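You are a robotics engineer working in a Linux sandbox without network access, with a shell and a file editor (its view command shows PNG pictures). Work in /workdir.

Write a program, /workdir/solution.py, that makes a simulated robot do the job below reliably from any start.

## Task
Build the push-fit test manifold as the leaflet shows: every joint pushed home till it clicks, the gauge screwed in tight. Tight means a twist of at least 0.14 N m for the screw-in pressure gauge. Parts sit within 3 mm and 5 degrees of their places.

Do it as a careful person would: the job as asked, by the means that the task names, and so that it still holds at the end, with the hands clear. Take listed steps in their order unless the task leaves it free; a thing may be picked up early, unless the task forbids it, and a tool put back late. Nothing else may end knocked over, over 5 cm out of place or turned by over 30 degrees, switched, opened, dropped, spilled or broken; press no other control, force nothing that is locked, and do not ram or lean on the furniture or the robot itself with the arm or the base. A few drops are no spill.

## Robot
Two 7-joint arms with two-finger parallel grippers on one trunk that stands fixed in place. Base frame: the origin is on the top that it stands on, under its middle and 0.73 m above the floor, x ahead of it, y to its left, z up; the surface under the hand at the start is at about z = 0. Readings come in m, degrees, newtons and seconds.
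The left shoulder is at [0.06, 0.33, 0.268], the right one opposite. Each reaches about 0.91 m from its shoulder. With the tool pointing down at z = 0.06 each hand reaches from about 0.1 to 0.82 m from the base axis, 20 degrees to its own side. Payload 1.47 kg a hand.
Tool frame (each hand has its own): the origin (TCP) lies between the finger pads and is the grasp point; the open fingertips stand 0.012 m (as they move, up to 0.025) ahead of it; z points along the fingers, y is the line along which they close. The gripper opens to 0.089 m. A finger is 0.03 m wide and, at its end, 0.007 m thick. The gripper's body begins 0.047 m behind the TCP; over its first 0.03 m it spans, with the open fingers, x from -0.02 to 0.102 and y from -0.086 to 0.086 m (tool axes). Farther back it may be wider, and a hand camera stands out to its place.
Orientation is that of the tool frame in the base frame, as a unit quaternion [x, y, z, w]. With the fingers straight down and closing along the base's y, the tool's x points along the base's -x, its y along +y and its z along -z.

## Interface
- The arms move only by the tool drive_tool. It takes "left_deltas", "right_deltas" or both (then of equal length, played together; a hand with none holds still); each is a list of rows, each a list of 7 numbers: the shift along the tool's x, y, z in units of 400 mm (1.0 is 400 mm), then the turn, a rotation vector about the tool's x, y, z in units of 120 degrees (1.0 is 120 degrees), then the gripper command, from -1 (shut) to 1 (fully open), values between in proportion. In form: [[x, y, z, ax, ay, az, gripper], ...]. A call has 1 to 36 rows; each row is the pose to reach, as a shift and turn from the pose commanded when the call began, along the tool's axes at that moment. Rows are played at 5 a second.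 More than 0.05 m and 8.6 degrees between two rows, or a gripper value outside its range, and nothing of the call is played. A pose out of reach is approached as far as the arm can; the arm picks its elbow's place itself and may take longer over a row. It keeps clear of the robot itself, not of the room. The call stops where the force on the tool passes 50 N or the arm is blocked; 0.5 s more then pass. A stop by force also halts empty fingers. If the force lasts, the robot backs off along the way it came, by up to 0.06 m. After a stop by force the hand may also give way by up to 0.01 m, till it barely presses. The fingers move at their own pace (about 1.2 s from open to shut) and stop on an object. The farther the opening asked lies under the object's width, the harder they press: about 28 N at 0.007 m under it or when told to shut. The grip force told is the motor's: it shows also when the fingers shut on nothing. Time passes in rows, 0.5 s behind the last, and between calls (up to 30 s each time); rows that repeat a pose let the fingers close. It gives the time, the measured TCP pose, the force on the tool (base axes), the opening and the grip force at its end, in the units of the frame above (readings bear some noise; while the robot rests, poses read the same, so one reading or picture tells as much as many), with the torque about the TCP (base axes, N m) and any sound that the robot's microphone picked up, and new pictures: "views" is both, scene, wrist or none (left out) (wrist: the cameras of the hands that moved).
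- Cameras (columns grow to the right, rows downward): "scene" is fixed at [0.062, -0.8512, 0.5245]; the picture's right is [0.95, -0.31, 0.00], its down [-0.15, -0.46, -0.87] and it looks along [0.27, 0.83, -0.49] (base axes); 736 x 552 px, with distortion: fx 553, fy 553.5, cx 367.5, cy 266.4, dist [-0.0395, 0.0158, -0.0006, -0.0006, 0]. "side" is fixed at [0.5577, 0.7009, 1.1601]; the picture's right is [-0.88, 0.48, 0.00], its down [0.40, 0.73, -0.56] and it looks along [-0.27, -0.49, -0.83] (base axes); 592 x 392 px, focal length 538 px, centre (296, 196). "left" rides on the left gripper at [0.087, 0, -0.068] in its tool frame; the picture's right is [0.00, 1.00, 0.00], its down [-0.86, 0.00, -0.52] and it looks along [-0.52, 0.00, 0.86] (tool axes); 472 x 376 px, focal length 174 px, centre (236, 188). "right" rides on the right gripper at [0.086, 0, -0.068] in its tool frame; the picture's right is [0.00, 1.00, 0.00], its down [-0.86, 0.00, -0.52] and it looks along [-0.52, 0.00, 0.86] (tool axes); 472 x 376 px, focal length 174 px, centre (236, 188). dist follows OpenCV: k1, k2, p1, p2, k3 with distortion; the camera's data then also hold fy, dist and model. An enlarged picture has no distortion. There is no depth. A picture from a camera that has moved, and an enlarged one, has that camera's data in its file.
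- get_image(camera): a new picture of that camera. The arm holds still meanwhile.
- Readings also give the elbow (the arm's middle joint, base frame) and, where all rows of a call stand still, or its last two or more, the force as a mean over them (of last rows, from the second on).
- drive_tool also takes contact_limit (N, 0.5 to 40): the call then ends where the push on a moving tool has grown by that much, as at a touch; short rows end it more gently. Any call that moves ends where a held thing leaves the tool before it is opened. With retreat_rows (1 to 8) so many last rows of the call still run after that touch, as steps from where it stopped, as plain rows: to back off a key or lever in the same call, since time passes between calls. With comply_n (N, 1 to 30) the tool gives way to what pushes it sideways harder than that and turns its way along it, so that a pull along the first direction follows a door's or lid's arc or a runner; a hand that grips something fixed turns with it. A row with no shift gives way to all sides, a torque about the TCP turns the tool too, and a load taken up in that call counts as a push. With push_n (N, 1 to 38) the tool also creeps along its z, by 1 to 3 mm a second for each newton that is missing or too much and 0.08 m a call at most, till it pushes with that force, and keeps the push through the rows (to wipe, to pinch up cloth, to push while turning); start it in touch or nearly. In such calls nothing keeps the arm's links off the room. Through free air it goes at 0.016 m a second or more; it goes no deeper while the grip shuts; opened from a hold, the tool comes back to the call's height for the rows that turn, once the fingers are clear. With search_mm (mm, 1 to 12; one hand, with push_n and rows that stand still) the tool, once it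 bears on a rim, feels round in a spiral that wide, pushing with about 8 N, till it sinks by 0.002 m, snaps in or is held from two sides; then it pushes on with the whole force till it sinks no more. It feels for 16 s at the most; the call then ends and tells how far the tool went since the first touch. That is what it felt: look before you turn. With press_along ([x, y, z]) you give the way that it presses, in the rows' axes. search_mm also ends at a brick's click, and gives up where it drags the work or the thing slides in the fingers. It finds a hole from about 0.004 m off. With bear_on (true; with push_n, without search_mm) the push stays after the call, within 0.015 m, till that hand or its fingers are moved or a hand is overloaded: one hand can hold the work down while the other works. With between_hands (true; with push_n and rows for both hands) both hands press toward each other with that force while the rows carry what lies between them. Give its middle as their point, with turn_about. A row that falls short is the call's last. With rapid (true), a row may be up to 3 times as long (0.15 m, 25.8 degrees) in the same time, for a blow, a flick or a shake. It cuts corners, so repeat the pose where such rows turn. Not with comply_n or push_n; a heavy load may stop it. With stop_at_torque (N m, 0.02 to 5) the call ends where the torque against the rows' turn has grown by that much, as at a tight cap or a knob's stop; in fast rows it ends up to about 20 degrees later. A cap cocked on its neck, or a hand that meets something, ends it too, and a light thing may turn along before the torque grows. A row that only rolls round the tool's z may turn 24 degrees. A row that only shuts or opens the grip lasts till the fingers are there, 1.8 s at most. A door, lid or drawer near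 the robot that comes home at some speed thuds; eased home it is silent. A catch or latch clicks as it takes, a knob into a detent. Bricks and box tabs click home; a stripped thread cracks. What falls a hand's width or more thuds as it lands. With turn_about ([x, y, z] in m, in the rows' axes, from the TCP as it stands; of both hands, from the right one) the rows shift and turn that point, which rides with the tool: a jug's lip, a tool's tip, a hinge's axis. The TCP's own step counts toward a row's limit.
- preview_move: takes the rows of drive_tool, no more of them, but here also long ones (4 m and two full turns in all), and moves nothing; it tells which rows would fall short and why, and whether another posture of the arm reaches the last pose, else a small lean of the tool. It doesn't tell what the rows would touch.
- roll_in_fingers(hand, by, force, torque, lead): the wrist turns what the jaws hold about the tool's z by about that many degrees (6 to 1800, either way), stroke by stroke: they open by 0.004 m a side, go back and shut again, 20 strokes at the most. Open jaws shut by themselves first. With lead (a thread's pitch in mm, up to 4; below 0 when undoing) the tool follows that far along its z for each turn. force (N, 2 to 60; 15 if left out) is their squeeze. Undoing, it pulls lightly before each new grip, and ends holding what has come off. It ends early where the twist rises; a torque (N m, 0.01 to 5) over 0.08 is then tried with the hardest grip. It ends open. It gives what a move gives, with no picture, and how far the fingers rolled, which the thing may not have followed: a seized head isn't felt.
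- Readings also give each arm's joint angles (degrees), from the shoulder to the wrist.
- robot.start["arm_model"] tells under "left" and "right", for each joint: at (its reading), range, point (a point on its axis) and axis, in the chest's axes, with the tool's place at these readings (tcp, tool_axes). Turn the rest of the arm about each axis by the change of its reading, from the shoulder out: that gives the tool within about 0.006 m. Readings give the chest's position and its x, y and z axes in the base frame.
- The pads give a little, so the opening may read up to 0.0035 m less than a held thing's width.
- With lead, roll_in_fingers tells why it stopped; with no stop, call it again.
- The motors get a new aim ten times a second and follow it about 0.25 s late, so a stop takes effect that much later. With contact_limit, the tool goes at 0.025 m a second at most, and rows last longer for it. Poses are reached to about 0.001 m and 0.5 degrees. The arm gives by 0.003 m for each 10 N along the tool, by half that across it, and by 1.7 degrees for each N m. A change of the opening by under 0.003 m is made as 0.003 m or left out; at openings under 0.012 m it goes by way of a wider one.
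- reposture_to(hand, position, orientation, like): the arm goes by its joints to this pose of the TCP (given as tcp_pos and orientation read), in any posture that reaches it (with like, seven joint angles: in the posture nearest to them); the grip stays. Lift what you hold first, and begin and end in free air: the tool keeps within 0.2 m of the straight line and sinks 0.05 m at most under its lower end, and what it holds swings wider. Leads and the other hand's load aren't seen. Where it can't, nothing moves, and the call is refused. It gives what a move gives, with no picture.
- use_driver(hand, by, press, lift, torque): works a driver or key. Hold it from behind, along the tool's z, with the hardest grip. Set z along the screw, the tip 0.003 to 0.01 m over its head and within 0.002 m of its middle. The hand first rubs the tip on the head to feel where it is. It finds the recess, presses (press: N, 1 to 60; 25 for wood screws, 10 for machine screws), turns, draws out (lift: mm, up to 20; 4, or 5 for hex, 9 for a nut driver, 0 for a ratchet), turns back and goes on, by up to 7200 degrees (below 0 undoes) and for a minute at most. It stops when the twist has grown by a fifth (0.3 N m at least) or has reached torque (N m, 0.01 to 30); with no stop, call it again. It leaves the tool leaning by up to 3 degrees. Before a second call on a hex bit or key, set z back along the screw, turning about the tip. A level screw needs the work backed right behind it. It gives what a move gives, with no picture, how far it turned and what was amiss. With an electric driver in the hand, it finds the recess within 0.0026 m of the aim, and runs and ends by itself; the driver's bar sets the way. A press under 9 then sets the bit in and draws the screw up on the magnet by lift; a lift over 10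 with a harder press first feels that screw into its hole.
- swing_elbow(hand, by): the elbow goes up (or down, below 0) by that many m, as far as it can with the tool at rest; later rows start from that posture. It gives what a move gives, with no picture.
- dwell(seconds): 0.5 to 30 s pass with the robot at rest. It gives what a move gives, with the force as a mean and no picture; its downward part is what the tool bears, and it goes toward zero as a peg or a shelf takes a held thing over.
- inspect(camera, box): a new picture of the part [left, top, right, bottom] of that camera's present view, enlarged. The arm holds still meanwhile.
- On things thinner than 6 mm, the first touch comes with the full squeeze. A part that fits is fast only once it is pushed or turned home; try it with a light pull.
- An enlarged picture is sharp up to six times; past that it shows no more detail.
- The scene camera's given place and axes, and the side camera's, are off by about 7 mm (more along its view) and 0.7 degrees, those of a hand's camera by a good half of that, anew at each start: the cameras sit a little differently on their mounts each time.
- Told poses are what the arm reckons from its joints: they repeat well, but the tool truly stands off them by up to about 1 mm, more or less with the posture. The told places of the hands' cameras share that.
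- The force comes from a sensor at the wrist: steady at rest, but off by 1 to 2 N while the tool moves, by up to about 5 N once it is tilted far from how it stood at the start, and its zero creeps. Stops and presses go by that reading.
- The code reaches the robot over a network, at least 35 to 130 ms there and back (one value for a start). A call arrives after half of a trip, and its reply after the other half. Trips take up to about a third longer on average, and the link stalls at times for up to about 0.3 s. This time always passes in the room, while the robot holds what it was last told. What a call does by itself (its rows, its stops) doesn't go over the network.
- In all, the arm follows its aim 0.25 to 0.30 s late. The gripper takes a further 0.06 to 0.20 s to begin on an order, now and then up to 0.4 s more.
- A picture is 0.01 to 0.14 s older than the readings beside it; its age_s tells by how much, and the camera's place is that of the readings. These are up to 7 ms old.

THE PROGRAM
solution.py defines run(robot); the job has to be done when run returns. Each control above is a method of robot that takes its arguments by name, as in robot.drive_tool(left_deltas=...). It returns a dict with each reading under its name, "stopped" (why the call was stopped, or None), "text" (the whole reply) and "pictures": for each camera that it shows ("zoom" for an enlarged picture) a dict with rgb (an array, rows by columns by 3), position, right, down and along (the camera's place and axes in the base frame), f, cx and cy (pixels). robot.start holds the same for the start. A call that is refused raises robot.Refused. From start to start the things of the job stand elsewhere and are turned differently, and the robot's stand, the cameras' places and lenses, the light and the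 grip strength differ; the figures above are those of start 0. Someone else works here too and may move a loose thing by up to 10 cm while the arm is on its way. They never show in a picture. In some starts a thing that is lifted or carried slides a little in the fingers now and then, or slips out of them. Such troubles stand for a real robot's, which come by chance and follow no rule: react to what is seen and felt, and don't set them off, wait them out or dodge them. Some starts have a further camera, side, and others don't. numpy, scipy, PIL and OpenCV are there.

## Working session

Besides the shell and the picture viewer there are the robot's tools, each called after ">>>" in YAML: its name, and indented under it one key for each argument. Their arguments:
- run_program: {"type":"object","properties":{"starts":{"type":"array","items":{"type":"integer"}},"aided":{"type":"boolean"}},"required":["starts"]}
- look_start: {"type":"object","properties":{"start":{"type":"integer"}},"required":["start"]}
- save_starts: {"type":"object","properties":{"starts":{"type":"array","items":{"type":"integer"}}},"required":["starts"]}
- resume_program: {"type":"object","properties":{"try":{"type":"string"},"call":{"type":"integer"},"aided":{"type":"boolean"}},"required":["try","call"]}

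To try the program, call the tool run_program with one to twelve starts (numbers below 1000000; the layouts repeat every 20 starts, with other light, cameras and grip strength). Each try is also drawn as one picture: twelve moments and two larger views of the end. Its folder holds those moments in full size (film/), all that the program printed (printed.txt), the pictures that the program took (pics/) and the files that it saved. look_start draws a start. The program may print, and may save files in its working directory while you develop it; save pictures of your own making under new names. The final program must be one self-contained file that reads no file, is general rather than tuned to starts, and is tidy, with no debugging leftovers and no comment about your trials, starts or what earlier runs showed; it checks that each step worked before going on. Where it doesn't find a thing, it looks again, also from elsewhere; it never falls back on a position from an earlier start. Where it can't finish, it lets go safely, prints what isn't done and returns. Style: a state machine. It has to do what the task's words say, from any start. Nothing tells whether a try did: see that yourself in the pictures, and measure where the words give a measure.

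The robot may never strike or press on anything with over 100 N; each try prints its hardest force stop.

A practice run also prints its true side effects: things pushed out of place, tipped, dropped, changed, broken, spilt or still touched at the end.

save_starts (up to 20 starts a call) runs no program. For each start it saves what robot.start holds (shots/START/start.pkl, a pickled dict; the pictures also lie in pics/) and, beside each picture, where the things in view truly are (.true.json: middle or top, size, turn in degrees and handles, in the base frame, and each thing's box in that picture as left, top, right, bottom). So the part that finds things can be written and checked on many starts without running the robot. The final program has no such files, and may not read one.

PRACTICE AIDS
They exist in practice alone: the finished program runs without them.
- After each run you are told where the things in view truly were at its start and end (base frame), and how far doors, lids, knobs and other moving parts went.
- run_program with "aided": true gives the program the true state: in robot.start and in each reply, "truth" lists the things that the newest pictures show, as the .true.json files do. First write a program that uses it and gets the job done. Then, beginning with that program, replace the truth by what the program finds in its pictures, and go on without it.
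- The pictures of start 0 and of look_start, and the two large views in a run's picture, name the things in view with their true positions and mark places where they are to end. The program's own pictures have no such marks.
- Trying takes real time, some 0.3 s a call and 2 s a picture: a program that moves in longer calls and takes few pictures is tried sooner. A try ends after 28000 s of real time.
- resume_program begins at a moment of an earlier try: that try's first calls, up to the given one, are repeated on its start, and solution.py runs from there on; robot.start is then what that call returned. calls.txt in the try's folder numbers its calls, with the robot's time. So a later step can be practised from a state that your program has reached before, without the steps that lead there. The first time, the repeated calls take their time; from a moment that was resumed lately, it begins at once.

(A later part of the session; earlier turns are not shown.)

View /workdir/runs/035_start213/film.png

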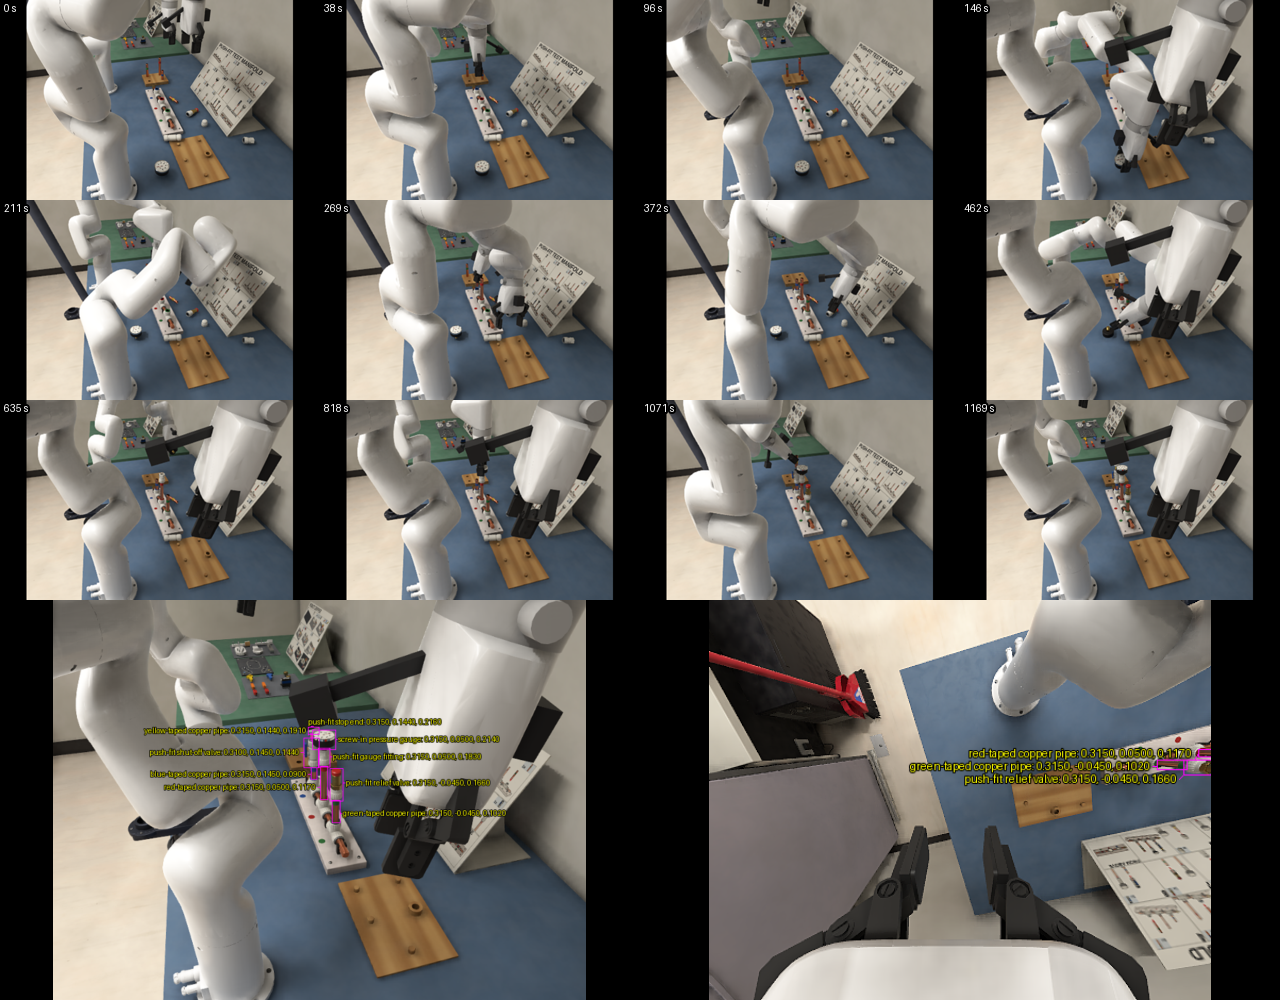

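```bash
cd /workdir; cp -r src /tmp/src_035; cat src/10_geometry.py src/20_shapes.py
```

```text
"""Builds the push-fit test manifold as its leaflet shows.

The hand cameras find the table, the fixtures and the loose parts by matching painted models of them to the
pictures. For each step a planner chooses a hand, a grasp and a clear way. The part is lined up over its joint
while the free hand watches from the side, and is pushed home till it clicks; the gauge is screwed in to a set
torque. The class Job, at the end of the file, is the state machine that runs it all.
"""

import itertools
from contextlib import contextmanager, suppress
from dataclasses import dataclass, field, replace

import cv2
import numpy as np
from scipy.spatial.transform import Rotation

MM = 0.001
UP = np.array([0.0, 0.0, 1.0])


class Setback(Exception):
    """A step did not come out as it should; the job takes stock and tries again."""


class NoWay(Setback):
    """The planner found no clear way, or the robot refused the one that it found."""


# ---------------------------------------------------------------------------
# Poses are 4 x 4 matrices; lengths are in metres unless a name says otherwise.
# ---------------------------------------------------------------------------

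def frame(origin=(0, 0, 0), axes=None):
    pose = np.eye(4)
    pose[:3, 3] = origin
    if axes is not None:
        pose[:3, :3] = axes
    return pose


def shift(x=0.0, y=0.0, z=0.0):
    return frame((x, y, z))


def turn(axis, degrees):
    return frame(axes=Rotation.from_euler(axis, degrees, degrees=True).as_matrix())


def lifted(poses, height):
    return shift(z=height) @ poses


def nudge(vector):
    """The pose for a shift (first three) and a rotation vector in radians (last three)."""
    return frame(vector[:3], cv2.Rodrigues(np.array(vector[3:], float))[0])


def inverse(pose):
    return frame(-pose[:3, 3] @ pose[:3, :3], pose[:3, :3].T)


def carry(pose, points):
    return np.asarray(points) @ pose[:3, :3].T + pose[:3, 3]


def unit(vector):
    return vector / np.maximum(np.linalg.norm(vector, axis=-1, keepdims=True), 1e-12)


def rotation_vector(pose):
    """In degrees."""
    return Rotation.from_matrix(pose[:3, :3]).as_rotvec(degrees=True)


def bearing(vector):
    return np.degrees(np.arctan2(vector[1], vector[0]))


def wrapped(degrees):
    return (degrees + 180.0) % 360.0 - 180.0


def rolled_like(pose, other):
    """The pose, rolled about its own z to come as close as it can to the other."""
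    return pose @ turn('z', -bearing(other[:3, :2].T @ pose[:3, 0]))


def lean(pose):
    """Degrees between the pose's z and straight up."""
    return np.degrees(np.arccos(np.clip(pose[2, 2], -1, 1)))


def directions(count):
    """Turns whose z axes spread evenly over the sphere."""
    slants = np.degrees(np.arccos(np.linspace(-1, 1, 2 * count + 1)[1::2]))
    return [turn('z', 137.5 * number) @ turn('y', slant) for number, slant in enumerate(slants)]


def triangulate(eyes, points):
    """Where the lines from the eyes through the points come nearest, and by how much they miss that place."""
    rays = unit(points - eyes)
    across = np.eye(3) - rays[:, :, None] * rays[:, None]
    place = np.linalg.lstsq(across.sum(0), (across @ eyes[..., None]).sum(0)[:, 0], rcond=None)[0]
    return place, np.linalg.norm(across @ (place - eyes)[..., None])


def tool_pose(position, yaw=0.0, pitch=0.0):
    """Fingers down. At yaw 0 the camera is on the robot's side; pitch leans the fingertips to it."""
    return shift(*position) @ turn('z', yaw) @ turn('y', 180 + pitch)


# ---------------------------------------------------------------------------
# What the kit looks like. A shape is a set of coloured convex pieces for the
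# cameras and a few coarse solids for keeping clear. Sizes are given in mm.
# ---------------------------------------------------------------------------

@dataclass
class Piece:
    corners: np.ndarray
    colour: str
    layer: int = 2      # lower layers are painted first, whatever their distance
    coaxial: bool = False


@dataclass
class Solid:
    pose: np.ndarray
    half: np.ndarray
    round: bool         # a cylinder along z, else a box
    bulge: float = 0.0  # it is thicker by this all round

    def moved(self, pose):
        return replace(self, pose=pose @ self.pose)


def lathe(colour, *profile, sides=36, at=np.eye(4), layer=2):
    """A convex turned piece along z; the profile is a series of (height, radius)."""
    angles = np.arange(sides) * 2 * np.pi / sides
    rings = [np.c_[r * np.cos(angles), r * np.sin(angles), np.full(sides, z)] for z, r in profile]
    return Piece(carry(at, np.vstack(rings) * MM), colour, layer, sides > 6 and np.allclose(at[:2, 2:], 0))


def hexagon(colour, bottom, top, radius):
    return lathe(colour, (bottom, radius), (top, radius), sides=6, at=turn('z', 30))


def block(colour, xs, ys, zs, at=np.eye(4), layer=2):
    return Piece(carry(at, np.array(list(itertools.product(xs, ys, zs))) * MM), colour, layer)


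def merged(first, second):
    return replace(first, corners=np.vstack([first.corners, second.corners]))


def cylinder(radius, bottom, top, at=np.eye(4)):
    return Solid(at @ shift(z=(bottom + top) / 2 * MM), np.array([radius, 1e3, (top - bottom) / 2]) * MM, True)


def box(xs, ys, zs, at=np.eye(4)):
    spans = np.array([xs, ys, zs]) * MM
    return Solid(at @ shift(*spans.mean(1)), np.abs(spans[:, 1] - spans[:, 0]) / 2, False)


def spot(x, y, z=0.0):
    return shift(x * MM, y * MM, z * MM)


@dataclass(eq=False)
class Body:
    """A thing of the kit. A part's origin is the middle of the end that goes down, z its axis."""
    name: str
    pieces: list
    solids: list
    length: float = 0.0
    radius: float = 0.0
    grips: tuple = ()   # where the fingers may hold it: (from, to) along z, half the width, its middle's x
    pose: np.ndarray = None
    sunk: float = 0.0   # how much of its lower end is out of sight in a hole
    front: int = 0      # bodies with a higher number are painted over those with a lower one

    def point(self, height):
        return carry(self.pose, [0, 0, height])

    def middle(self):
        return self.point(self.length / 2)

    def about_middle(self, place, axes):
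        """The pose that has the part's middle at the place."""
        return shift(*place) @ axes @ shift(z=-self.length / 2)

    def reversed(self):
        """Its pose, were it turned end for end."""
        return self.pose @ shift(z=self.length) @ turn('x', 180)

    def placed_solids(self):
        return [solid.moved(self.pose) for solid in self.solids]


def socket_pieces(at=np.eye(4), collet='grey'):
    """The collet and ribbed nut of a push-fit socket whose mouth is at z = 0, facing down."""
    return [lathe('black', (-0.05, 7.9), at=at),
            lathe(collet, (0, 11), (3, 11), at=at),
            lathe('white', (3, 12.3), (4.2, 13.4), (16, 13.4), (18, 11.7), at=at)]


def make_pipe(colour, length, tape):
    pieces = [lathe('copper', (0, 7.5), (tape[0], 7.5)),
              lathe(colour, (tape[0], 7.6), (tape[1], 7.6)),
              lathe('copper', (tape[1], 7.5), (length, 7.5)),
              lathe('bore', (length + 0.05, 6.7)), lathe('bore', (-0.05, 6.7))]
    return Body(colour + ' pipe', pieces, [cylinder(7.5, 0, length)], length * MM, 7.5 * MM, ((0, length, 7.5, 0),))


def make_parts():
    lever_side, nut = spot(0, 0, 37) @ turn('y', 90), (4, 16, 13.3, 0)
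    parts = [
        make_pipe('red', 130, (94, 106)),
        make_pipe('blue', 75, (39, 51)),
        make_pipe('green', 100, (64, 76)),
        make_pipe('yellow', 60, (24.9, 36.9)),
        Body('gauge fitting',
             socket_pieces() + [lathe('white', (18, 11.7), (27, 11.7)),
                                hexagon('white', 27, 41, 13.6),
                                lathe('brass', (41.05, 8)), lathe('hidden', (41.1, 6.6))],
             [cylinder(13.5, 0, 41)], 41 * MM, 13.4 * MM, (nut, (27, 41, 12.9, 0))),
        Body('gauge',
             [lathe('brass', (0, 6.5), (12, 6.5)), lathe('brass', (12, 8), (20, 8)),
              lathe('black', (20, 22.6), (22, 24.6), (38, 24.6)), lathe('chrome', (38, 25), (42, 25), (43, 24)),
              lathe('white', (43.05, 22))],
             [cylinder(8, 0, 20), cylinder(25, 20, 43)], 43 * MM, 25 * MM, ((20, 43, 25, 0),)),
        Body('relief valve',
             socket_pieces() + [lathe('white', (18, 11.7), (26, 11.7)),
                                lathe('brass', (26, 11.2), (35, 11.2)),
                                lathe('brass', (35, 9), (58, 9)),
                                lathe('red', (58, 9.5), (59, 10.4), (66, 10.4), (68, 8.5))],
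             [cylinder(13.4, 0, 36), cylinder(10.5, 36, 68)], 68 * MM, 13.4 * MM, (nut, (56, 68, 10.3, 0))),
        Body('shut-off valve',
             socket_pieces() + socket_pieces(spot(0, 0, 74) @ turn('x', 180))
             + [lathe('white', (18, 11.7), (21, 11.7)), lathe('white', (53, 11.7), (56, 11.7)),
                lathe('white', (21, 11.6), (23, 12.9), (51, 12.9), (53, 11.6)),
                lathe('white', (12, 6.5), (18.8, 6.5), at=lever_side),
                merged(block('blue', (18.8, 23.5), (-4.9, 4.9), (30, 66)),
                       block('blue', (19.7, 22.6), (-5.8, 5.8), (29.6, 66.4)))],
             [cylinder(13.4, 0, 74), box((12, 24), (-5.8, 5.8), (29.5, 66.5))], 74 * MM, 13.4 * MM,
             (nut, (58, 70, 13.3, 0), (30, 51, 18.3, 5.4))),
        Body('stop end',
             socket_pieces() + [lathe('white', (18, 11.7), (26, 11.7), (28.5, 10.6), (31, 9.2))],
             [cylinder(13.4, 0, 31)], 31 * MM, 13.4 * MM, (nut,))]
    return {part.name: part for part in parts}


TEES = {'green': -95, 'red': 0, 'blue': 95}     # mm along the manifold's y; its dots lie toward -x
TEE_TOP = 72
BOARD_TOP = 5
PEGS = ((-45, 80), (-45, 0), (45, 80), (0, -80))
CUP = (45, 0)
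RACK_HOLES = ((-40, -30), (-40, 30), (40, -30), (40, 30))
RACK_TOP, RACK_FLOOR = 22, 5


def make_fixtures():
    header = spot(0, 0, 36) @ turn('x', -90)
    pieces = [block('white', (-44, 44), (-184, 184), (0, 20), layer=0),
              lathe('copper', (-178, 7.5), (160, 7.5), at=header, layer=1),
              lathe('brass', (160, 10), (178, 10), at=header), lathe('brass', (178, 4), (198, 4), at=header)]
    solids = [box((-44, 44), (-184, 184), (0, 20)), cylinder(14, -180, 185, header), cylinder(5, 185, 210, header)]
    for colour, y in TEES.items():
        pieces += [lathe(colour, (20, 7), at=spot(-31, y), layer=1),
                   lathe('white', (y - 33, 13), (y + 33, 13), at=header, layer=1.5)]
        pieces += socket_pieces(spot(0, y, TEE_TOP) @ turn('x', 180), colour)
        solids.append(cylinder(13.5, 20, TEE_TOP, spot(0, y)))
    manifold = Body('manifold', pieces, solids)

    board = Body('board',
                 [block('wood', (-75, 75), (-110, 110), (0, BOARD_TOP), layer=0),
                  lathe('wood', (5, 13.5), (14, 13.5), at=spot(*CUP)), lathe('bore', (14.05, 7), at=spot(*CUP))],
                 [box((-75, 75), (-110, 110), (-20, BOARD_TOP)), cylinder(13.5, 0, 15, spot(*CUP))]
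                 + [cylinder(6.5, 0, 16, spot(*peg)) for peg in PEGS])

    rack_box = (-70, 70), (-60, 60), (0, RACK_TOP)
    holes = [lathe('bore', (RACK_TOP, 8.3), at=spot(*hole), layer=1) for hole in RACK_HOLES]
    rack = Body('rack', [block('wood', *rack_box, layer=0)] + holes, [box(*rack_box)])

    sheet = turn('y', 27)
    leaflet = Body('leaflet', [block('white', (0, 1), (-210, 210), (0, 110), at=sheet),
                               block('hidden', (0, 1), (-210, 210), (110, 297), at=sheet)],
                   [box((-2, 60), (-213, 213), (0, 302), sheet), box((60, 200), (-213, 213), (0, 110)),
                    box((110, 200), (-213, 213), (0, 270))])
    return {body.name: body for body in (manifold, board, rack, leaflet)}
```

```bash
cd /workdir; cat src/30_arm.py
```

```text
# ---------------------------------------------------------------------------
# The arms: kinematics (batched over postures, in radians) and keeping clear
# ---------------------------------------------------------------------------

FULL_OPENING = 0.0888
SELF_GAP = 0.018    # the robot will not come nearer to itself than this
CAMERA_IN_TOOL = frame((0.0865, 0, -0.067), np.transpose([(0, 1, 0), (-0.856, 0, -0.517), (-0.517, 0, 0.856)]))
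WRIST_IN_TOOL = np.array([0, 0, -0.25, 1])
# Postures to start a search from. The elbow goes out to the side only for places close to the arm's own column.
ELBOW_UP = np.radians([(-swivel, -10, swivel, 120, roll, 70, 0) for swivel in (0, -50, 50) for roll in (0, 110, -110)])
ELBOW_OUT = np.radians([(-side * (88 + 14 * sense), sense * raised, side * 88, 155, -side * sense * 60, 90, 0)
                        for side in (-1, 1) for sense in (-1, 1) for raised in (50, 78)])
MAST = [cylinder(52, 0, 70), box((-125, 72), (-35, 35), (0, 110)), box((-250, 20), (-25, 25), (0, 1200))]


def fingertip(opening):
    """How far the fingertips stand ahead of the TCP: the fingers swing on 55 mm links."""
    return np.sqrt(0.055 ** 2 - (opening / 2 - 0.0089) ** 2) - 0.030


def gripper_spheres(opening):
    """Rows of (x, y, z, radius) in the tool frame; all but the pads bear a safety margin."""
    half, tip = opening / 2 / MM, fingertip(opening) / MM
    joint = np.array([half + 11, tip - 43])
    knuckle = np.array([60 + 0.45 * half, -42 - 0.5 * half])
    finger = [(x, half + 3.5, tip - back, 3.5) for x in (-11.5, -4, 4, 11.5) for back in (3.5, 11, 22, 33)]
    finger += [(x, half + 7.5, tip - back, 6.5) for x in (-3, 3) for back in (16.5, 27, 38)]
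    finger += [(x, half + 12.5, tip - back, 2) for x in (-7.5, 0, 7.5) for back in (10.5, 18)]
    finger += [(0, *(joint + share * (knuckle - joint)), 11) for share in (0, 0.33, 0.66, 0.9)]
    finger += [(0, 30, -65, 26), (0, 26, -100, 33), (0, 15, -140, 44)]
    rest = [(0, 0, -65, 26), (0, 0, -180, 52), (-43, 0, -103, 29), (93.5, 0, -82, 27), (70, 0, -103, 13),
            (52, 0, -117, 13)]
    return np.vstack([finger, np.multiply(finger, (1, -1, 1, 1)), rest]) * MM


def load_spheres(part, in_tool):
    """Spheres that cover a held part."""
    spheres = []
    for solid in part.solids:
        radius = solid.half[0] * (1 if solid.round else 1.4)
        span = max(solid.half[2] - 0.5 * radius, 0)
        heights = np.linspace(-span, span, 2 + int(2 * span / radius))
        spheres.append(np.c_[carry(in_tool @ solid.pose, np.outer(heights, UP)), np.full(len(heights), radius)])
    return np.vstack(spheres)


def place_spheres(poses, spheres):
    return spheres[:, :3] @ np.swapaxes(poses[..., :3, :3], -1, -2) + poses[..., None, :3, 3]


def gap(solids, centres, radii, reach=0.05):
    """Least distance from each set of spheres (last axis) to the solids, up to reach."""
    flat = np.ascontiguousarray(centres.reshape(-1, 3).T, np.float32)
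    sizes = np.broadcast_to(np.float32(radii), centres.shape[:-1]).ravel()
    least, lowest = np.full(len(sizes), reach, np.float32), flat[2] - sizes
    for solid in solids:
        half = solid.half[[0, 0, 2]] if solid.round else solid.half
        near = np.flatnonzero(lowest < np.float32(solid.pose[2, 3] + np.abs(solid.pose[2, :3]) @ half + solid.bulge + reach))
        back = np.float32(inverse(solid.pose))
        local = np.abs(back[:3, :3] @ flat.take(near, 1) + back[:3, 3:])
        if solid.round:
            local[0] = np.sqrt(local[0] ** 2 + local[1] ** 2)
        beyond = local - np.float32(solid.half[:, None])
        distance = np.sqrt((np.maximum(beyond, 0) ** 2).sum(0)) + np.minimum(beyond.max(0), 0)
        least[near] = np.minimum(least[near], distance - sizes[near] - np.float32(solid.bulge))
    return least.reshape(centres.shape[:-1]).min(-1).astype(float)


class Arm:
    def __init__(self, start, side):
        model = start['arm_model'][side]
        chest = frame(start['chest position'], np.transpose(start['chest axes']))
        self.model_posture = np.radians(model['at'])
        self.low, self.high = np.radians(model['range']).T
        self.points = carry(chest, model['point'])
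        self.axes = unit(np.array(model['axis']) @ chest[:3, :3].T)
        self.cross = np.cross(np.eye(3), self.axes[:, None])
        self.tool = chest @ frame(model['tcp'], Rotation.from_matrix(np.transpose(model['tool_axes'])).as_matrix())
        self.shoulder, upper, elbow, wrist = self.points[[1, 2, 3, 5]]
        along, forearm = unit(upper - self.shoulder), self.axes[4] * np.sign((wrist - elbow) @ self.axes[4])
        offset = elbow - wrist - forearm * ((elbow - wrist) @ forearm)
        outward = np.sign(self.shoulder[1]) * self.axes     # the links swing out to one side to meet their joints
        self.link_spheres = (       # (link, centre, radius)
            [(1, self.shoulder + up * along - out * outward[1], 0.057) for out, up in ((0.068, 0), (0.066, 0.06), (0.04, 0.12))]
            + [(2, self.shoulder + share * (upper - self.shoulder), 0.066) for share in (0.55, 0.75)]
            + [(2, elbow, 0.095)]
            + [(3, wrist - back * forearm + share * offset + out * outward[3], 0.072)
               for back, share, out in ((0.315, 0.8, 0.06), (0.245, 0.4, 0.04), (0.18, 0.1, 0.012))]
            + [(4, wrist - back * forearm + out * outward[5], 0.062)
               for back, out in ((0.115, 0.022), (0.06, 0.046), (0, 0.056), (0, -0.012))]
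            + [(6, carry(self.tool, [0, 0, -back]), 0.056) for back in (0.22, 0.265)])
        foot = shift(*self.shoulder[:2])
        self.column = [cylinder(64, 0, 12, foot), cylinder(52, 0, 200, foot), cylinder(58, 200, 320, foot),
                       box((-100, 0), (-35, 35), (0, 70), foot)]
        self.berth = [replace(solid, bulge=SELF_GAP) for solid in self.column[1:]] + self.column[:1]

    def links(self, postures):
        """How each link stands displaced from the model's posture: (..., 7, 4, 4)."""
        angles = (postures - self.model_posture)[..., None, None]
        rotations = np.eye(3) + np.sin(angles) * self.cross + (1 - np.cos(angles)) * (self.cross @ self.cross)
        links = np.zeros(postures.shape + (4, 4))
        links[..., :3, :3] = rotations
        links[..., :3, 3] = self.points - (rotations @ self.points[..., None])[..., 0]
        links[..., 3, 3] = 1
        for joint in range(1, 7):
            links[..., joint, :, :] = links[..., joint - 1, :, :] @ links[..., joint, :, :]
        return links

    def tcp(self, postures):
        return self.links(postures)[..., 6, :, :] @ self.tool

    def spheres(self, postures):
        links = self.links(postures)
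        centres = [links[..., link, :3, :3] @ centre + links[..., link, :3, 3] for link, centre, _ in self.link_spheres]
        return np.stack(centres, -2), np.array([radius for _, _, radius in self.link_spheres])

    def solve(self, goals, postures, rounds=8, free=np.ones(7)):
        """Least joint motion toward the goals, as the robot itself follows rows. Also: which arrived."""
        for _ in range(rounds):
            links = self.links(postures)
            tcp = links[:, 6] @ self.tool
            axes = (links[..., :3, :3] @ self.axes[..., None])[..., 0]
            points = (links[..., :3, :3] @ self.points[..., None])[..., 0] + links[..., :3, 3]
            jacobian = np.concatenate([np.cross(axes, tcp[:, None, :3, 3] - points), 0.3 * axes], -1) * free[:, None]
            twist = Rotation.from_matrix(goals[..., :3, :3] @ np.swapaxes(tcp[:, :3, :3], 1, 2)).as_rotvec()
            error = np.c_[goals[..., :3, 3] - tcp[:, :3, 3], 0.3 * twist]
            normal = np.swapaxes(jacobian, 1, 2) @ jacobian + 1e-4 * np.eye(6)
            step = (jacobian @ np.linalg.solve(normal, error[..., None]))[..., 0]
            postures = postures + step / np.maximum(1, np.abs(step).max(1, keepdims=True) / 0.6)
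        return postures, np.linalg.norm(error, axis=1) < 0.001

    def postures_for(self, goals):
        """Different postures that reach each goal, with the goal's index for each."""
        postures, index = self.solve_from(ELBOW_UP, 2, goals, np.arange(len(goals)))
        close = np.linalg.norm((goals @ WRIST_IN_TOOL)[:, :3] - self.shoulder, axis=1) < 0.36
        close[index] = False
        if close.any():
            more = self.solve_from(ELBOW_OUT, 1, goals, np.flatnonzero(close))
            postures, index = np.vstack([postures, more[0]]), np.r_[index, more[1]]
        return postures, index

    def solve_from(self, variants, kept_joint, goals, chosen):
        """Solves for the chosen goals from each of the variants, keeping one of its joints as it is."""
        index, seeds = np.repeat(chosen, len(variants)), np.tile(variants, (len(chosen), 1))
        wrists = (goals @ WRIST_IN_TOOL)[index, :3] - self.shoulder
        seeds[:, 0] += np.arctan2(wrists[:, 1], wrists[:, 0]) * np.sign(self.axes[0, 2])
        apart = np.swapaxes(self.tcp(seeds), 1, 2)[:, :3, :3] @ goals[index, :3, :3]
        handedness = np.sign(self.axes[6] @ self.tool[:3, 2])
        seeds[:, 6] = handedness * np.arctan2(apart[:, 1, 0] - apart[:, 0, 1], apart[:, 0, 0] + apart[:, 1, 1])
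        postures, arrived = self.solve(goals[index], seeds, 18, np.arange(7) != kept_joint)
        postures = np.radians(wrapped(np.degrees(postures)))
        keep = np.flatnonzero(arrived & self.comfortable(postures))
        _, first = np.unique(np.c_[index[keep], np.round(postures[keep] / 0.1)], axis=0, return_index=True)
        return postures[keep[first]], index[keep[first]]

    def comfortable(self, postures):
        """Away from the joints' stops, and neither elbow nor wrist stretched or folded."""
        degrees = np.degrees(postures)
        inside = ((postures > self.low + 0.12) & (postures < self.high - 0.12)).all(-1)
        return (inside & (np.abs(degrees[..., 0]) < 140) & (degrees[..., 3] > 25) & (degrees[..., 3] < 165)
                & (degrees[..., 5] > 12) & (degrees[..., 5] < 145))

    def strain(self, postures):
        """How awkward a posture is: 0 for an easy one, about 1 for a poor one."""
        degrees = np.degrees(postures)
        to_stop = np.degrees(np.minimum(postures - self.low, self.high - postures)).min(-1)
        return (np.abs(degrees[..., 2]) / 300 + np.maximum(0, 25 - to_stop) / 40
                + np.maximum(0, 40 - degrees[..., 5]) / 60 + np.maximum(0, degrees[..., 5] - 115) / 50
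                + np.maximum(0, degrees[..., 3] - 145) / 40 + np.maximum(0, 50 - degrees[..., 3]) / 40)

    def clearance(self, postures, solids, hand_spheres):
        """Least gap of the arm and its hand to the solids and to the arm's own column and upper arm."""
        centres, radii = self.spheres(postures)
        hand, sizes = place_spheres(self.tcp(postures), hand_spheres), hand_spheres[:, 3]
        bulky = sizes > 0.02
        own = np.linalg.norm(hand[..., bulky, None, :] - centres[..., None, :9, :], axis=-1)
        own += np.where(np.arange(9) < 3, -SELF_GAP, 0.02)
        return np.minimum.reduce([gap(solids, centres, radii), gap(solids + self.berth, hand, sizes),
                                  gap(self.berth, centres[..., 8:, :], radii[8:]),
                                  (own - sizes[bulky, None] - radii[:9]).min((-1, -2))])

    def route(self, start, end, solids, hand_spheres, random, direct=True):
        """Postures to pass on a clear way from start to end (the last is end), or None."""
        for margin, rounds in ((0.025, 150), (0.012, 500)):
            way = Wayfinder(self, np.array([start, end]), solids, hand_spheres, margin).find(random, rounds, direct)
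            if way is not None:
                return way
        return None


class Wayfinder:
    """Joins two postures by legs that are straight in the joints, growing a tree of them from either end.
    The legs keep the margin; near an end they keep what room there is at that end."""

    def __init__(self, arm, ends, solids, hand_spheres, margin):
        self.arm, self.ends, self.solids, self.hand_spheres, self.margin = arm, ends, solids, hand_spheres, margin
        self.places, self.room = arm.tcp(ends)[:, :3, 3], arm.clearance(ends, solids, hand_spheres)

    def is_clear(self, postures):
        away = np.linalg.norm(self.arm.tcp(postures)[:, None, :3, 3] - self.places, axis=-1)
        needed = np.minimum(self.margin, (self.room + 0.12 * away).min(1)) - 0.001
        return self.arm.clearance(postures, self.solids, self.hand_spheres) >= needed

    def glides(self, start, end):
        """Whether the leg is clear, and tame enough for reposture_to."""
        way = np.linspace(start, end, 3 + int(np.abs(end - start).max() / 0.04))
        places = self.arm.tcp(way)[:, :3, 3]
        chord = places[-1] - places[0]
        share = np.clip((places - places[0]) @ chord / max(chord @ chord, 1e-9), 0, 1)
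        return bool(np.linalg.norm(places - places[0] - np.outer(share, chord), axis=1).max() < 0.17
                    and places[:, 2].min() > places[[0, -1], 2].min() - 0.04 and self.is_clear(way).all())

    def sprouts(self, root, aim, random):
        """Clear postures near the root, those with room and on the way to the aim first."""
        pose = self.arm.tcp(root)
        drawn = [shift(z=up) @ pose @ shift(z=-back) for up, back in random.random((3, 2)) ** 2 * 0.16]
        postures = np.vstack([self.arm.solve(np.array(drawn), np.tile(root, (3, 1)), 4)[0],
                              root + random.random((16, 1)) ** 2 * (aim - root)
                              + random.normal(0, random.choice((0.08, 0.2, 0.45)), (16, 7))])
        postures = postures[self.arm.comfortable(postures)]
        room = self.arm.clearance(postures, self.solids, self.hand_spheres) if len(postures) else np.zeros(0)
        return postures[np.argsort(np.linalg.norm(postures - aim, axis=1) * random.random() - 40 * room)]

    def find(self, random, rounds, direct):
        if direct and self.glides(*self.ends):
            return [self.ends[1]]
        trees = [[[end]] for end in self.ends]      # each entry is a way from the tree's end
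        for count in range(rounds):
            tree, other = trees[count % 2], trees[1 - count % 2]
            branch = tree[int(len(tree) * random.random() ** 0.6)]
            for posture in self.sprouts(branch[-1], other[random.integers(len(other))][-1], random)[:3]:
                if self.glides(branch[-1], posture):
                    tree.append(branch + [posture])
                    nearest = min(other, key=lambda way: np.linalg.norm(way[-1] - posture))
                    if self.glides(posture, nearest[-1]):
                        way = tree[-1] + nearest[::-1]
                        return self.shortened(way[::-1] if count % 2 else way, direct)
                    break
        return None

    def shortened(self, way, direct):
        legs, here = [], 0
        while here < len(way) - 1:
            last = len(way) - 1 - (here == 0 and not direct)
            here = next((there for there in range(last, here + 1, -1) if self.glides(way[here], way[there])), here + 1)
            legs.append(way[here])
        return legs
```

```bash
cd /workdir; cat src/40_vision.py
```

```text
# ---------------------------------------------------------------------------
# Seeing: colours, painting the shapes into a picture, matching and fitting
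# ---------------------------------------------------------------------------

# Each colour's shades: mean and spread of (log red/green, log blue/green, log brightness) after white balance.
SHADES = (('table',  (-0.18, 0.20, 4.50), (0.045, 0.045, 0.45)),
          ('white',  (0.00, 0.00, 5.10), (0.035, 0.035, 0.35)),
          ('white',  (0.06, -0.12, 4.58), (0.03, 0.035, 0.18)),
          ('grey',   (-0.03, 0.045, 4.60), (0.025, 0.025, 0.30)),
          ('black',  (0.00, 0.01, 3.50), (0.06, 0.06, 0.42)),
          ('wood',   (0.24, -0.37, 4.65), (0.04, 0.06, 0.32)),
          ('wood',   (0.17, -0.255, 4.92), (0.025, 0.03, 0.18)),
          ('copper', (0.47, -0.28, 4.40), (0.09, 0.09, 0.40)),
          ('copper', (0.62, -0.60, 4.15), (0.12, 0.22, 0.30)),
          ('copper', (0.26, -0.15, 5.10), (0.10, 0.07, 0.25)),
          ('brass',  (0.17, -0.52, 4.30), (0.05, 0.09, 0.40)),
          ('brass',  (0.10, -0.40, 5.10), (0.04, 0.12, 0.25)),
          ('red',    (1.02, -0.03, 4.20), (0.17, 0.08, 0.35)),
          ('green',  (-0.53, -0.50, 4.10), (0.15, 0.14, 0.40)),
          ('blue',   (-0.34, 0.53, 4.30), (0.09, 0.09, 0.40)),
          ('blue',   (-0.08, 0.38, 4.10), (0.10, 0.09, 0.30)),
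          ('yellow', (0.16, -1.20, 4.60), (0.05, 0.28, 0.40)),
          ('bore',   (0.90, -0.08, 2.70), (0.30, 0.14, 0.35)),
          ('bore',   (0.35, -0.42, 3.25), (0.08, 0.10, 0.40)))
NAMES = list(dict.fromkeys(name for name, _, _ in SHADES)) + ['chrome', 'hidden']
AKIN = {'table': {'black': 0.7, 'grey': 0.7}, 'white': {'grey': 0.7}, 'grey': {'white': 0.5, 'black': 0.5},
        'black': {'grey': 0.3, 'bore': 0.7}, 'wood': {'brass': 0.6, 'copper': 0.3, 'bore': 0.5},
        'copper': {'wood': 0.25, 'red': 0.3, 'white': 0.2}, 'brass': {'yellow': 0.7, 'wood': 0.6},
        'yellow': {'brass': 0.5}, 'blue': {'table': 0.15}, 'bore': {'black': 0.9, 'copper': 0.4, 'red': 0.6},
        'chrome': {'white': 0.9, 'grey': 0.9, 'black': 0.9, 'table': 0.4, 'wood': 0.4}}
KINSHIP = np.float32([[name == other or AKIN.get(name, {}).get(other, 0) for other in NAMES] for name in NAMES])


def tones(rgb):
    """(log red/green, log blue/green, log brightness) of each pixel."""
    red, green, blue = cv2.split(np.log(np.asarray(rgb, np.float32) + 8))
    return cv2.merge([red - green, blue - green, (red + green + blue) / 3])


@dataclass
class Lens:
    """What has been learned about one camera."""
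    correction: np.ndarray = field(default_factory=lambda: np.eye(4))
    white: np.ndarray = field(default_factory=lambda: np.zeros(3, np.float32))
    table: np.ndarray = field(default_factory=lambda: np.array(SHADES[0][1]))

    def balance(self, rgb, pixels):
        """From the pixels of a wide picture that show the bench: white is its pale things, the table the rest."""
        seen = tones(cv2.blur(rgb, (3, 3)))
        middle = seen.shape[1] // 2
        housing = np.median(seen[-30:-4, middle - 45:middle + 45], axis=(0, 1))
        bench = seen[pixels[:, 1], pixels[:, 0]]
        tinted = bench[np.linalg.norm(bench[:, :2] - housing[:2], axis=1) > 0.12]
        trials = tinted[::1 + len(tinted) // 200]
        alike = np.linalg.norm(tinted[:, :2] - trials[:, None, :2], axis=-1) < 0.07
        table = np.median(tinted[alike[alike.sum(1).argmax()]], 0)
        pale = bench[(np.linalg.norm(bench[:, :2] - housing[:2], axis=1) < 0.12) & (bench[:, 2] > table[2] + 0.35)]
        self.white[:2] = (np.median(pale, 0) if len(pale) > 200 else housing)[:2]
        self.table[:2] = (table - self.white)[:2]


class View:
    """A picture with its camera. Pixel coordinates count from the first pixel's middle."""

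    def __init__(self, tone, told, lens, focal, centre, scenery=(), swivel=np.eye(4)):
        self.tone, self.told, self.lens, self.swivel = tone, told, lens, swivel
        self.focal, self.centre, self.scenery = focal, np.asarray(centre, float), list(scenery)
        self._shares = None

    @classmethod
    def of(cls, picture, lens, scenery=()):
        told = frame(picture['position'], np.transpose([picture[axis] for axis in ('right', 'down', 'along')]))
        return cls(tones(picture['rgb']) - lens.white, told, lens, picture['f'],
                   (picture['cx'] - 0.5, picture['cy'] - 0.5), scenery)

    @property
    def pose(self):
        return self.told @ self.lens.correction @ self.swivel

    @property
    def size(self):
        return np.array(self.tone.shape[1::-1])

    def project(self, points):
        local = carry(inverse(self.pose), points)
        return self.centre + self.focal * local[..., :2] / np.maximum(local[..., 2:], 1e-3)

    def shows(self, point, border=0):
        pixel = self.project(point)
        return bool(((pixel >= border) & (pixel < self.size - border)).all())

    def at_height(self, pixel, height):
        """Where the pixel's ray meets the level plane."""
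        pose = self.pose
        ray = pose[:3, :3] @ np.r_[(pixel - self.centre) / self.focal, 1]
        return pose[:3, 3] + ray * (height - pose[2, 3]) / min(ray[2], -0.05)

    def grain(self, point):
        """Metres per pixel at the point."""
        return carry(inverse(self.pose), point)[2] / self.focal

    def facing(self, point, half, grain):
        """The part of this view round a point, as a camera turned toward it would show it."""
        toward = carry(inverse(self.told @ self.lens.correction), point)
        right = unit(np.cross((0, 1, 0), toward))
        swivel = frame(axes=np.transpose([right, np.cross(unit(toward), right), unit(toward)]))
        focal, middle = np.linalg.norm(toward) / grain, int(half / grain)
        inner = np.array([[self.focal, 0, self.centre[0]], [0, self.focal, self.centre[1]], [0, 0, 1]])
        outer = np.array([[focal, 0, middle], [0, focal, middle], [0, 0, 1]])
        warp = inner @ (inverse(self.swivel) @ swivel)[:3, :3] @ np.linalg.inv(outer)
        blur = max(1, int(round(grain / self.grain(point))))
        tone = cv2.warpPerspective(cv2.blur(self.tone, (blur | 1, blur | 1)), warp, (2 * middle + 1,) * 2,
                                   flags=cv2.INTER_LINEAR | cv2.WARP_INVERSE_MAP, borderValue=(0, 0, -9))
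        return View(tone, self.told, self.lens, focal, (middle, middle), self.scenery, swivel)

    def valid(self):
        return self.tone[..., 2] > 1.5

    def shares(self):
        """For each of NAMES, how well each pixel passes for that colour, from 0 to 1."""
        if self._shares is None:
            smooth = cv2.GaussianBlur(self.tone, (0, 0), 0.7)
            odds = np.zeros((len(NAMES), *smooth.shape[:2]), np.float32)
            for name, mean, spread in SHADES:
                apart = (smooth - np.float32(self.lens.table if name == 'table' else mean)) / np.float32(spread)
                odds[NAMES.index(name)] += (1 + (apart * apart).sum(-1) / 6) ** -4.5 / float(np.prod(spread)) ** 0.7
            odds /= odds.sum(0) + 0.02
            self._shares = np.tensordot(KINSHIP, odds, 1)
        return self._shares


def paint(view, bodies):
    """Paints the bodies from far to near. Gives each pixel's index into the strokes (-1: none), and the
    strokes as (body, piece, the outline's corners in the body's frame, the same in pixels)."""
    camera, strokes = inverse(view.pose), []
    for body in bodies:
        to_camera = camera @ body.pose
        for piece in body.pieces:
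            corners = np.maximum(piece.corners, (-1, -1, body.sunk)) if body.sunk else piece.corners
            local = carry(to_camera, corners)
            ahead = local[:, 2] > 0.01
            if not ahead.any():
                continue
            distance = np.linalg.norm(local.mean(0))
            if not ahead.all():
                front, back = local[ahead, None], local[None, ~ahead]
                cuts = front + (back - front) * (front[..., 2:] - 0.01) / (front[..., 2:] - back[..., 2:])
                local = np.vstack([local[ahead], cuts.reshape(-1, 3)])
                corners = carry(inverse(to_camera), local)
            pixels = view.centre + view.focal * local[:, :2] / local[:, 2:]
            if (pixels.max(0) < 0).any() or (pixels.min(0) > view.size).any():
                continue
            hull = cv2.convexHull(pixels.astype(np.float32), returnPoints=False)[:, 0]
            strokes.append(((body.front, piece.layer, -distance), (body, piece, corners[hull], pixels[hull])))
    strokes = [stroke for _, stroke in sorted(strokes, key=lambda entry: entry[0])]
    canvas = np.full(view.tone.shape[:2], -1, np.int16)
    for index, (_, _, _, pixels) in enumerate(strokes):
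        cv2.fillConvexPoly(canvas, np.round(np.clip(pixels, -3e4, 3e4) * 8).astype(np.int32), index, shift=3)
    return canvas, strokes


def colour_numbers(strokes):
    """Each stroke's place in NAMES; the last entry stands for the bare table."""
    return np.array([NAMES.index(piece.colour) for _, piece, _, _ in strokes] + [0])


def unexplained(view, known, slack):
    """How far each pixel differs from what the known bodies, give or take the slack in pixels, would show.
    Also: which pixels can be seen at all."""
    canvas, strokes = paint(view, list(known) + view.scenery)
    expected, shares = colour_numbers(strokes)[canvas], view.shares()
    disc = cv2.getStructuringElement(cv2.MORPH_ELLIPSE, (2 * max(1, int(round(slack))) + 1,) * 2)
    explained = np.zeros(canvas.shape, np.float32)
    for number in np.unique(expected):
        nearby = cv2.dilate((expected == number).astype(np.uint8), disc)
        explained += nearby * (1 if NAMES[number] == 'hidden' else shares[number])
    covered = np.array([body.front > 0 for body, _, _, _ in strokes] + [False])[canvas]
    visible = view.valid() & ~covered & (expected != NAMES.index('hidden'))
    return np.clip(1 - explained, 0, 1) * visible, visible


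def blobs(view, colour, known, least_area, height):
    """Places at the given height where a patch of the colour shows that the known bodies do not explain."""
    middle = view.at_height(view.size / 2, height)
    strange, _ = unexplained(view, known, 0.003 / view.grain(middle))
    mask = (strange * view.shares()[NAMES.index(colour)] > 0.4).astype(np.uint8)
    mask = cv2.morphologyEx(mask, cv2.MORPH_OPEN, np.ones((3, 3), np.uint8))
    _, _, stats, centres = cv2.connectedComponentsWithStats(mask)
    found = []
    for area, centre in zip(stats[1:, cv2.CC_STAT_AREA], centres[1:]):
        place = view.at_height(centre, height)
        if area * view.grain(place) ** 2 > least_area:
            found.append((area * view.grain(place) ** 2, place))
    return [place for _, place in ranked(found)]


def match(view, body, guesses, known, window, grain):
    """Slides each guessed pose of the body over the view by up to the window.
    Gives (score, pose) for each guess; a score of 1 is a perfect likeness."""
    corners = np.vstack([piece.corners for piece in body.pieces if piece.colour != 'hidden'])
    local_middle = (corners.min(0) + corners.max(0)) / 2
    middles = np.array([carry(guess, local_middle) for guess in guesses])
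    half = np.linalg.norm(corners - local_middle, axis=1).max() + np.ptp(middles, axis=0).max() + 5 * grain
    wide = view.facing(middles.mean(0), half + window, grain)
    steps = int(window / grain)
    inner = wide.tone[steps:wide.size[1] - steps, steps:wide.size[0] - steps]
    narrow = View(inner, wide.told, wide.lens, wide.focal, wide.centre - steps, swivel=wide.swivel)
    strange, visible = unexplained(wide, known, max(1.0, 0.002 / grain))
    shares = wide.shares()
    own = sorted({NAMES.index(piece.colour) for piece in body.pieces} - {NAMES.index('hidden')})
    gains = {number: (shares[number] * (1.2 + 0.8 * strange) - 1) * visible for number in own}
    alike = sum(shares[number] for number in own if NAMES[number] not in ('black', 'chrome', 'bore'))
    overflow = -np.clip(alike, 0.4, 1) * strange
    results = []
    for guess, middle in zip(guesses, middles):
        canvas, strokes = paint(narrow, [Body(body.name, body.pieces, [], pose=guess, sunk=body.sunk)])
        painted = np.where(canvas >= 0, colour_numbers(strokes)[canvas], -1)
        shown = ((painted >= 0) & (painted != NAMES.index('hidden'))).astype(np.uint8)
        rim = cv2.dilate(shown, np.ones((9, 9), np.uint8)) * (1 - cv2.dilate((canvas >= 0).astype(np.uint8), None))
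        total, weights = 1.5 * likeness(overflow, rim), 0
        scores = 0
        for number in own:
            area = painted == number
            if area.any():
                weights += np.sqrt(area.sum())
                scores = scores + np.sqrt(area.sum()) * likeness(gains[number], area)
        total = total + scores / max(weights, 1)
        row, column = np.unravel_index(total.argmax(), total.shape)
        moved = wide.at_height(wide.project(middle) + (column - steps, row - steps), middle[2]) - middle
        results.append((float(total.max()), shift(*moved) @ guess))
    return results


def best(entries):
    """The entry with the highest score, which comes first in each."""
    return max(entries, key=lambda entry: entry[0])


def ranked(entries):
    return sorted(entries, key=lambda entry: -entry[0])


def likeness(gain, area):
    """The mean gain under the area, for each way of laying the area on it."""
    return cv2.matchTemplate(np.float32(gain), np.float32(area), cv2.TM_CCORR) / max(area.sum(), 1)


class Outline:
    """Points on a body's visible edges in one view, and the edges that the picture has across each."""

    def __init__(self, view, body, others, reach):
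        self.view, self.body = view, body
        canvas, strokes = paint(view, [body] + [other for other in others if other is not body] + view.scenery)
        numbers = colour_numbers(strokes)
        points, normals, owners = [np.zeros((0, 3))], [np.zeros((0, 2))], [np.zeros(0, int)]
        for index, (owner, piece, corners, pixels) in enumerate(strokes):
            if owner is not body or piece.colour == 'hidden' or len(pixels) < 3:
                continue
            sides = np.roll(pixels, -1, 0) - pixels
            lengths = np.linalg.norm(sides, axis=1)
            ends = np.cumsum(lengths)
            along = np.arange(1.0, ends[-1], max(3.0, ends[-1] / 250))
            side = np.searchsorted(ends, along)
            share = (1 - (ends[side] - along) / lengths[side])[:, None]
            points.append(corners[side] + share * (np.roll(corners, -1, 0) - corners)[side])
            normals.append(unit(sides[side]) @ [[0, -1], [1, 0]])
            owners.append(np.full(len(side), index))
        points, normals, owners = np.vstack(points), np.vstack(normals), np.concatenate(owners)
        pixels = view.project(carry(body.pose, points))
        inside = ((pixels > 4) & (pixels < view.size - 5)).all(1)
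        if body.sunk:       # the line where it enters a hole is no edge of its own
            inside &= points[:, 2] > body.sunk + 0.5 * MM
        points, normals, owners, pixels = points[inside], normals[inside], owners[inside], pixels[inside]
        within, beyond = (canvas[tuple(np.round(pixels + offset * normals).astype(int).T[::-1])] for offset in (-1.3, 2.2))
        same_body = np.array([owner is body for owner, _, _, _ in strokes] + [False])[beyond]
        keep = (within == owners) & (beyond < owners) & ~(same_body & (numbers[beyond] == numbers[owners]))
        keep &= view.valid()[tuple(np.round(pixels).astype(int).T[::-1])]
        self.points, self.normals, self.pixels, self.start = points[keep], normals[keep], pixels[keep], body.pose
        self.outer, self.swell = ~same_body[keep], 0.0      # blur and shading make a body look thicker or thinner
        self.coaxial = np.array([piece.coaxial for _, piece, _, _ in strokes], bool)[owners[keep], None]
        self.grain = view.grain(carry(body.pose, self.points).mean(0)) if keep.any() else 1.0
        self.offsets, self.evidence = self.edges(numbers[owners[keep]], numbers[beyond[keep]], reach)

    def edges(self, colours, backgrounds, reach):
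        """Along each normal: where the picture changes, and how much that looks like the change expected."""
        reach = int(reach / self.grain) + 4
        steps = np.arange(-reach - 3, reach + 4, dtype=np.float32)
        if not len(colours):
            return np.zeros((0, 1)), np.zeros((0, 1))
        lines = self.pixels[:, None] + steps[:, None] * self.normals[:, None]
        across = self.normals[:, None] @ [[0, 1], [-1, 0]]

        def sample(image, rows=slice(None)):
            return sum(cv2.remap(image, np.float32(lines[rows] + side * across[rows]), None, cv2.INTER_LINEAR,
                                 borderMode=cv2.BORDER_REPLICATE) for side in (-1.2, 0, 1.2)) / 3

        tone = sample(self.view.tone)
        level = np.exp(tone[..., 2:] - 4.6)
        values = np.concatenate([1.5 * tone[..., :2] * level, level], -1)
        change = np.linalg.norm(values[:, 2:] - values[:, :-2], axis=-1) / 2
        before, here, after = change[:, 1:-3], change[:, 2:-2], change[:, 3:-1]
        peak = (here > before) & (here >= after) & (tone[:, 3:-3, 2] > 1.5)
        offsets = steps[3:-3] + np.where(peak, 0.5 * (after - before) / np.maximum(2 * here - before - after, 1e-6), 0)
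        own, behind = np.zeros((2,) + tone.shape[:2])
        for share, numbers in ((own, colours), (behind, backgrounds)):
            for number in np.unique(numbers):
                share[numbers == number] = sample(self.view.shares()[number], numbers == number)
        ending = own[:, 1:-5] * (1 - own[:, 5:-1]) * (0.4 + 0.6 * behind[:, 5:-1])
        return offsets, peak * here ** 2 / (here ** 2 + 0.03 ** 2) * (0.15 + 0.85 * ending)

    def travel(self):
        """How far each point has gone along its normal, in pixels, since the outline was taken."""
        pose = self.body.pose
        points = np.where(self.coaxial, carry(rolled_like(pose, self.start), self.points), carry(pose, self.points))
        return ((self.view.project(points) - self.pixels) * self.normals).sum(1) + self.outer * self.swell / self.grain

    def pull(self, width):
        """For each point the way to the edges within about the width, in metres, and how sure that is."""
        apart = (self.offsets - self.travel()[:, None]) * self.grain
        weights = self.evidence * np.exp(-0.5 * (apart / max(width, 0.7 * self.grain)) ** 2)
        total = weights.sum(1)
        return (weights * apart).sum(1) / np.maximum(total, 1e-9), total / (total + 0.12)


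class Unknown:
    """A pose to be fitted: it may shift (mm) and turn (degrees) by about the given amounts in the anchor's axes.
    The roll about the anchor's z comes first, so that it tilts nothing."""

    def __init__(self, owner, attribute, shifts, turns, anchor=np.eye(4)):
        self.owner, self.attribute, self.anchor = owner, attribute, anchor
        self.base = inverse(anchor) @ getattr(owner, attribute)
        self.spread = np.r_[np.broadcast_to(shifts, 3) * MM, np.radians(np.broadcast_to(turns, 3))]

    def put(self, amounts):
        *change, roll = amounts * self.spread
        change = nudge([*change, 0]) @ nudge([0, 0, 0, 0, 0, roll])
        setattr(self.owner, self.attribute, self.anchor @ change @ self.base)


def fit(pairs, unknowns, others, widths):
    """Moves the unknowns till the bodies' edges lie on those in the views; pairs are (view, body).
    The widths (mm) narrow the search step by step. Gives each pair's share of edge points that found an edge."""
    amounts = np.zeros(6 * len(unknowns) + len(pairs))

    def travel(values):
        for unknown, row in zip(unknowns, values[len(pairs):].reshape(-1, 6)):
            unknown.put(row)
        for outline, value in zip(outlines, values):
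            outline.swell = value * max(0.1 * MM, 0.5 * outline.grain)
        return np.concatenate([outline.travel() * outline.grain for outline in outlines])

    for width in np.multiply(widths, MM):
        outlines = [Outline(view, body, others, 2.5 * width) for view, body in pairs]
        slopes = np.array([travel(amounts + 0.01 * probe) for probe in np.eye(len(amounts))])
        slopes = (slopes - travel(amounts)) / 0.01
        # Neighbouring edge points err alike, so each outline counts as a few dozen measurements.
        trust = np.concatenate([np.full(len(outline.points), 30 / max(len(outline.points), 60)
                                        / max(0.25 * width, 0.6 * outline.grain, 0.15 * MM) ** 2)
                                for outline in outlines])
        for _ in range(6):
            ways, sure = (np.concatenate(parts) for parts in zip(*(outline.pull(width) for outline in outlines)))
            weighted = slopes * (sure * trust)
            amounts = amounts + np.linalg.solve(weighted @ slopes.T + np.eye(len(amounts)), weighted @ ways - amounts)
            travel(amounts)
    return [float(outline.pull(0.35 * MM)[1].sum() / max(len(outline.points), 20)) for outline in outlines]
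```

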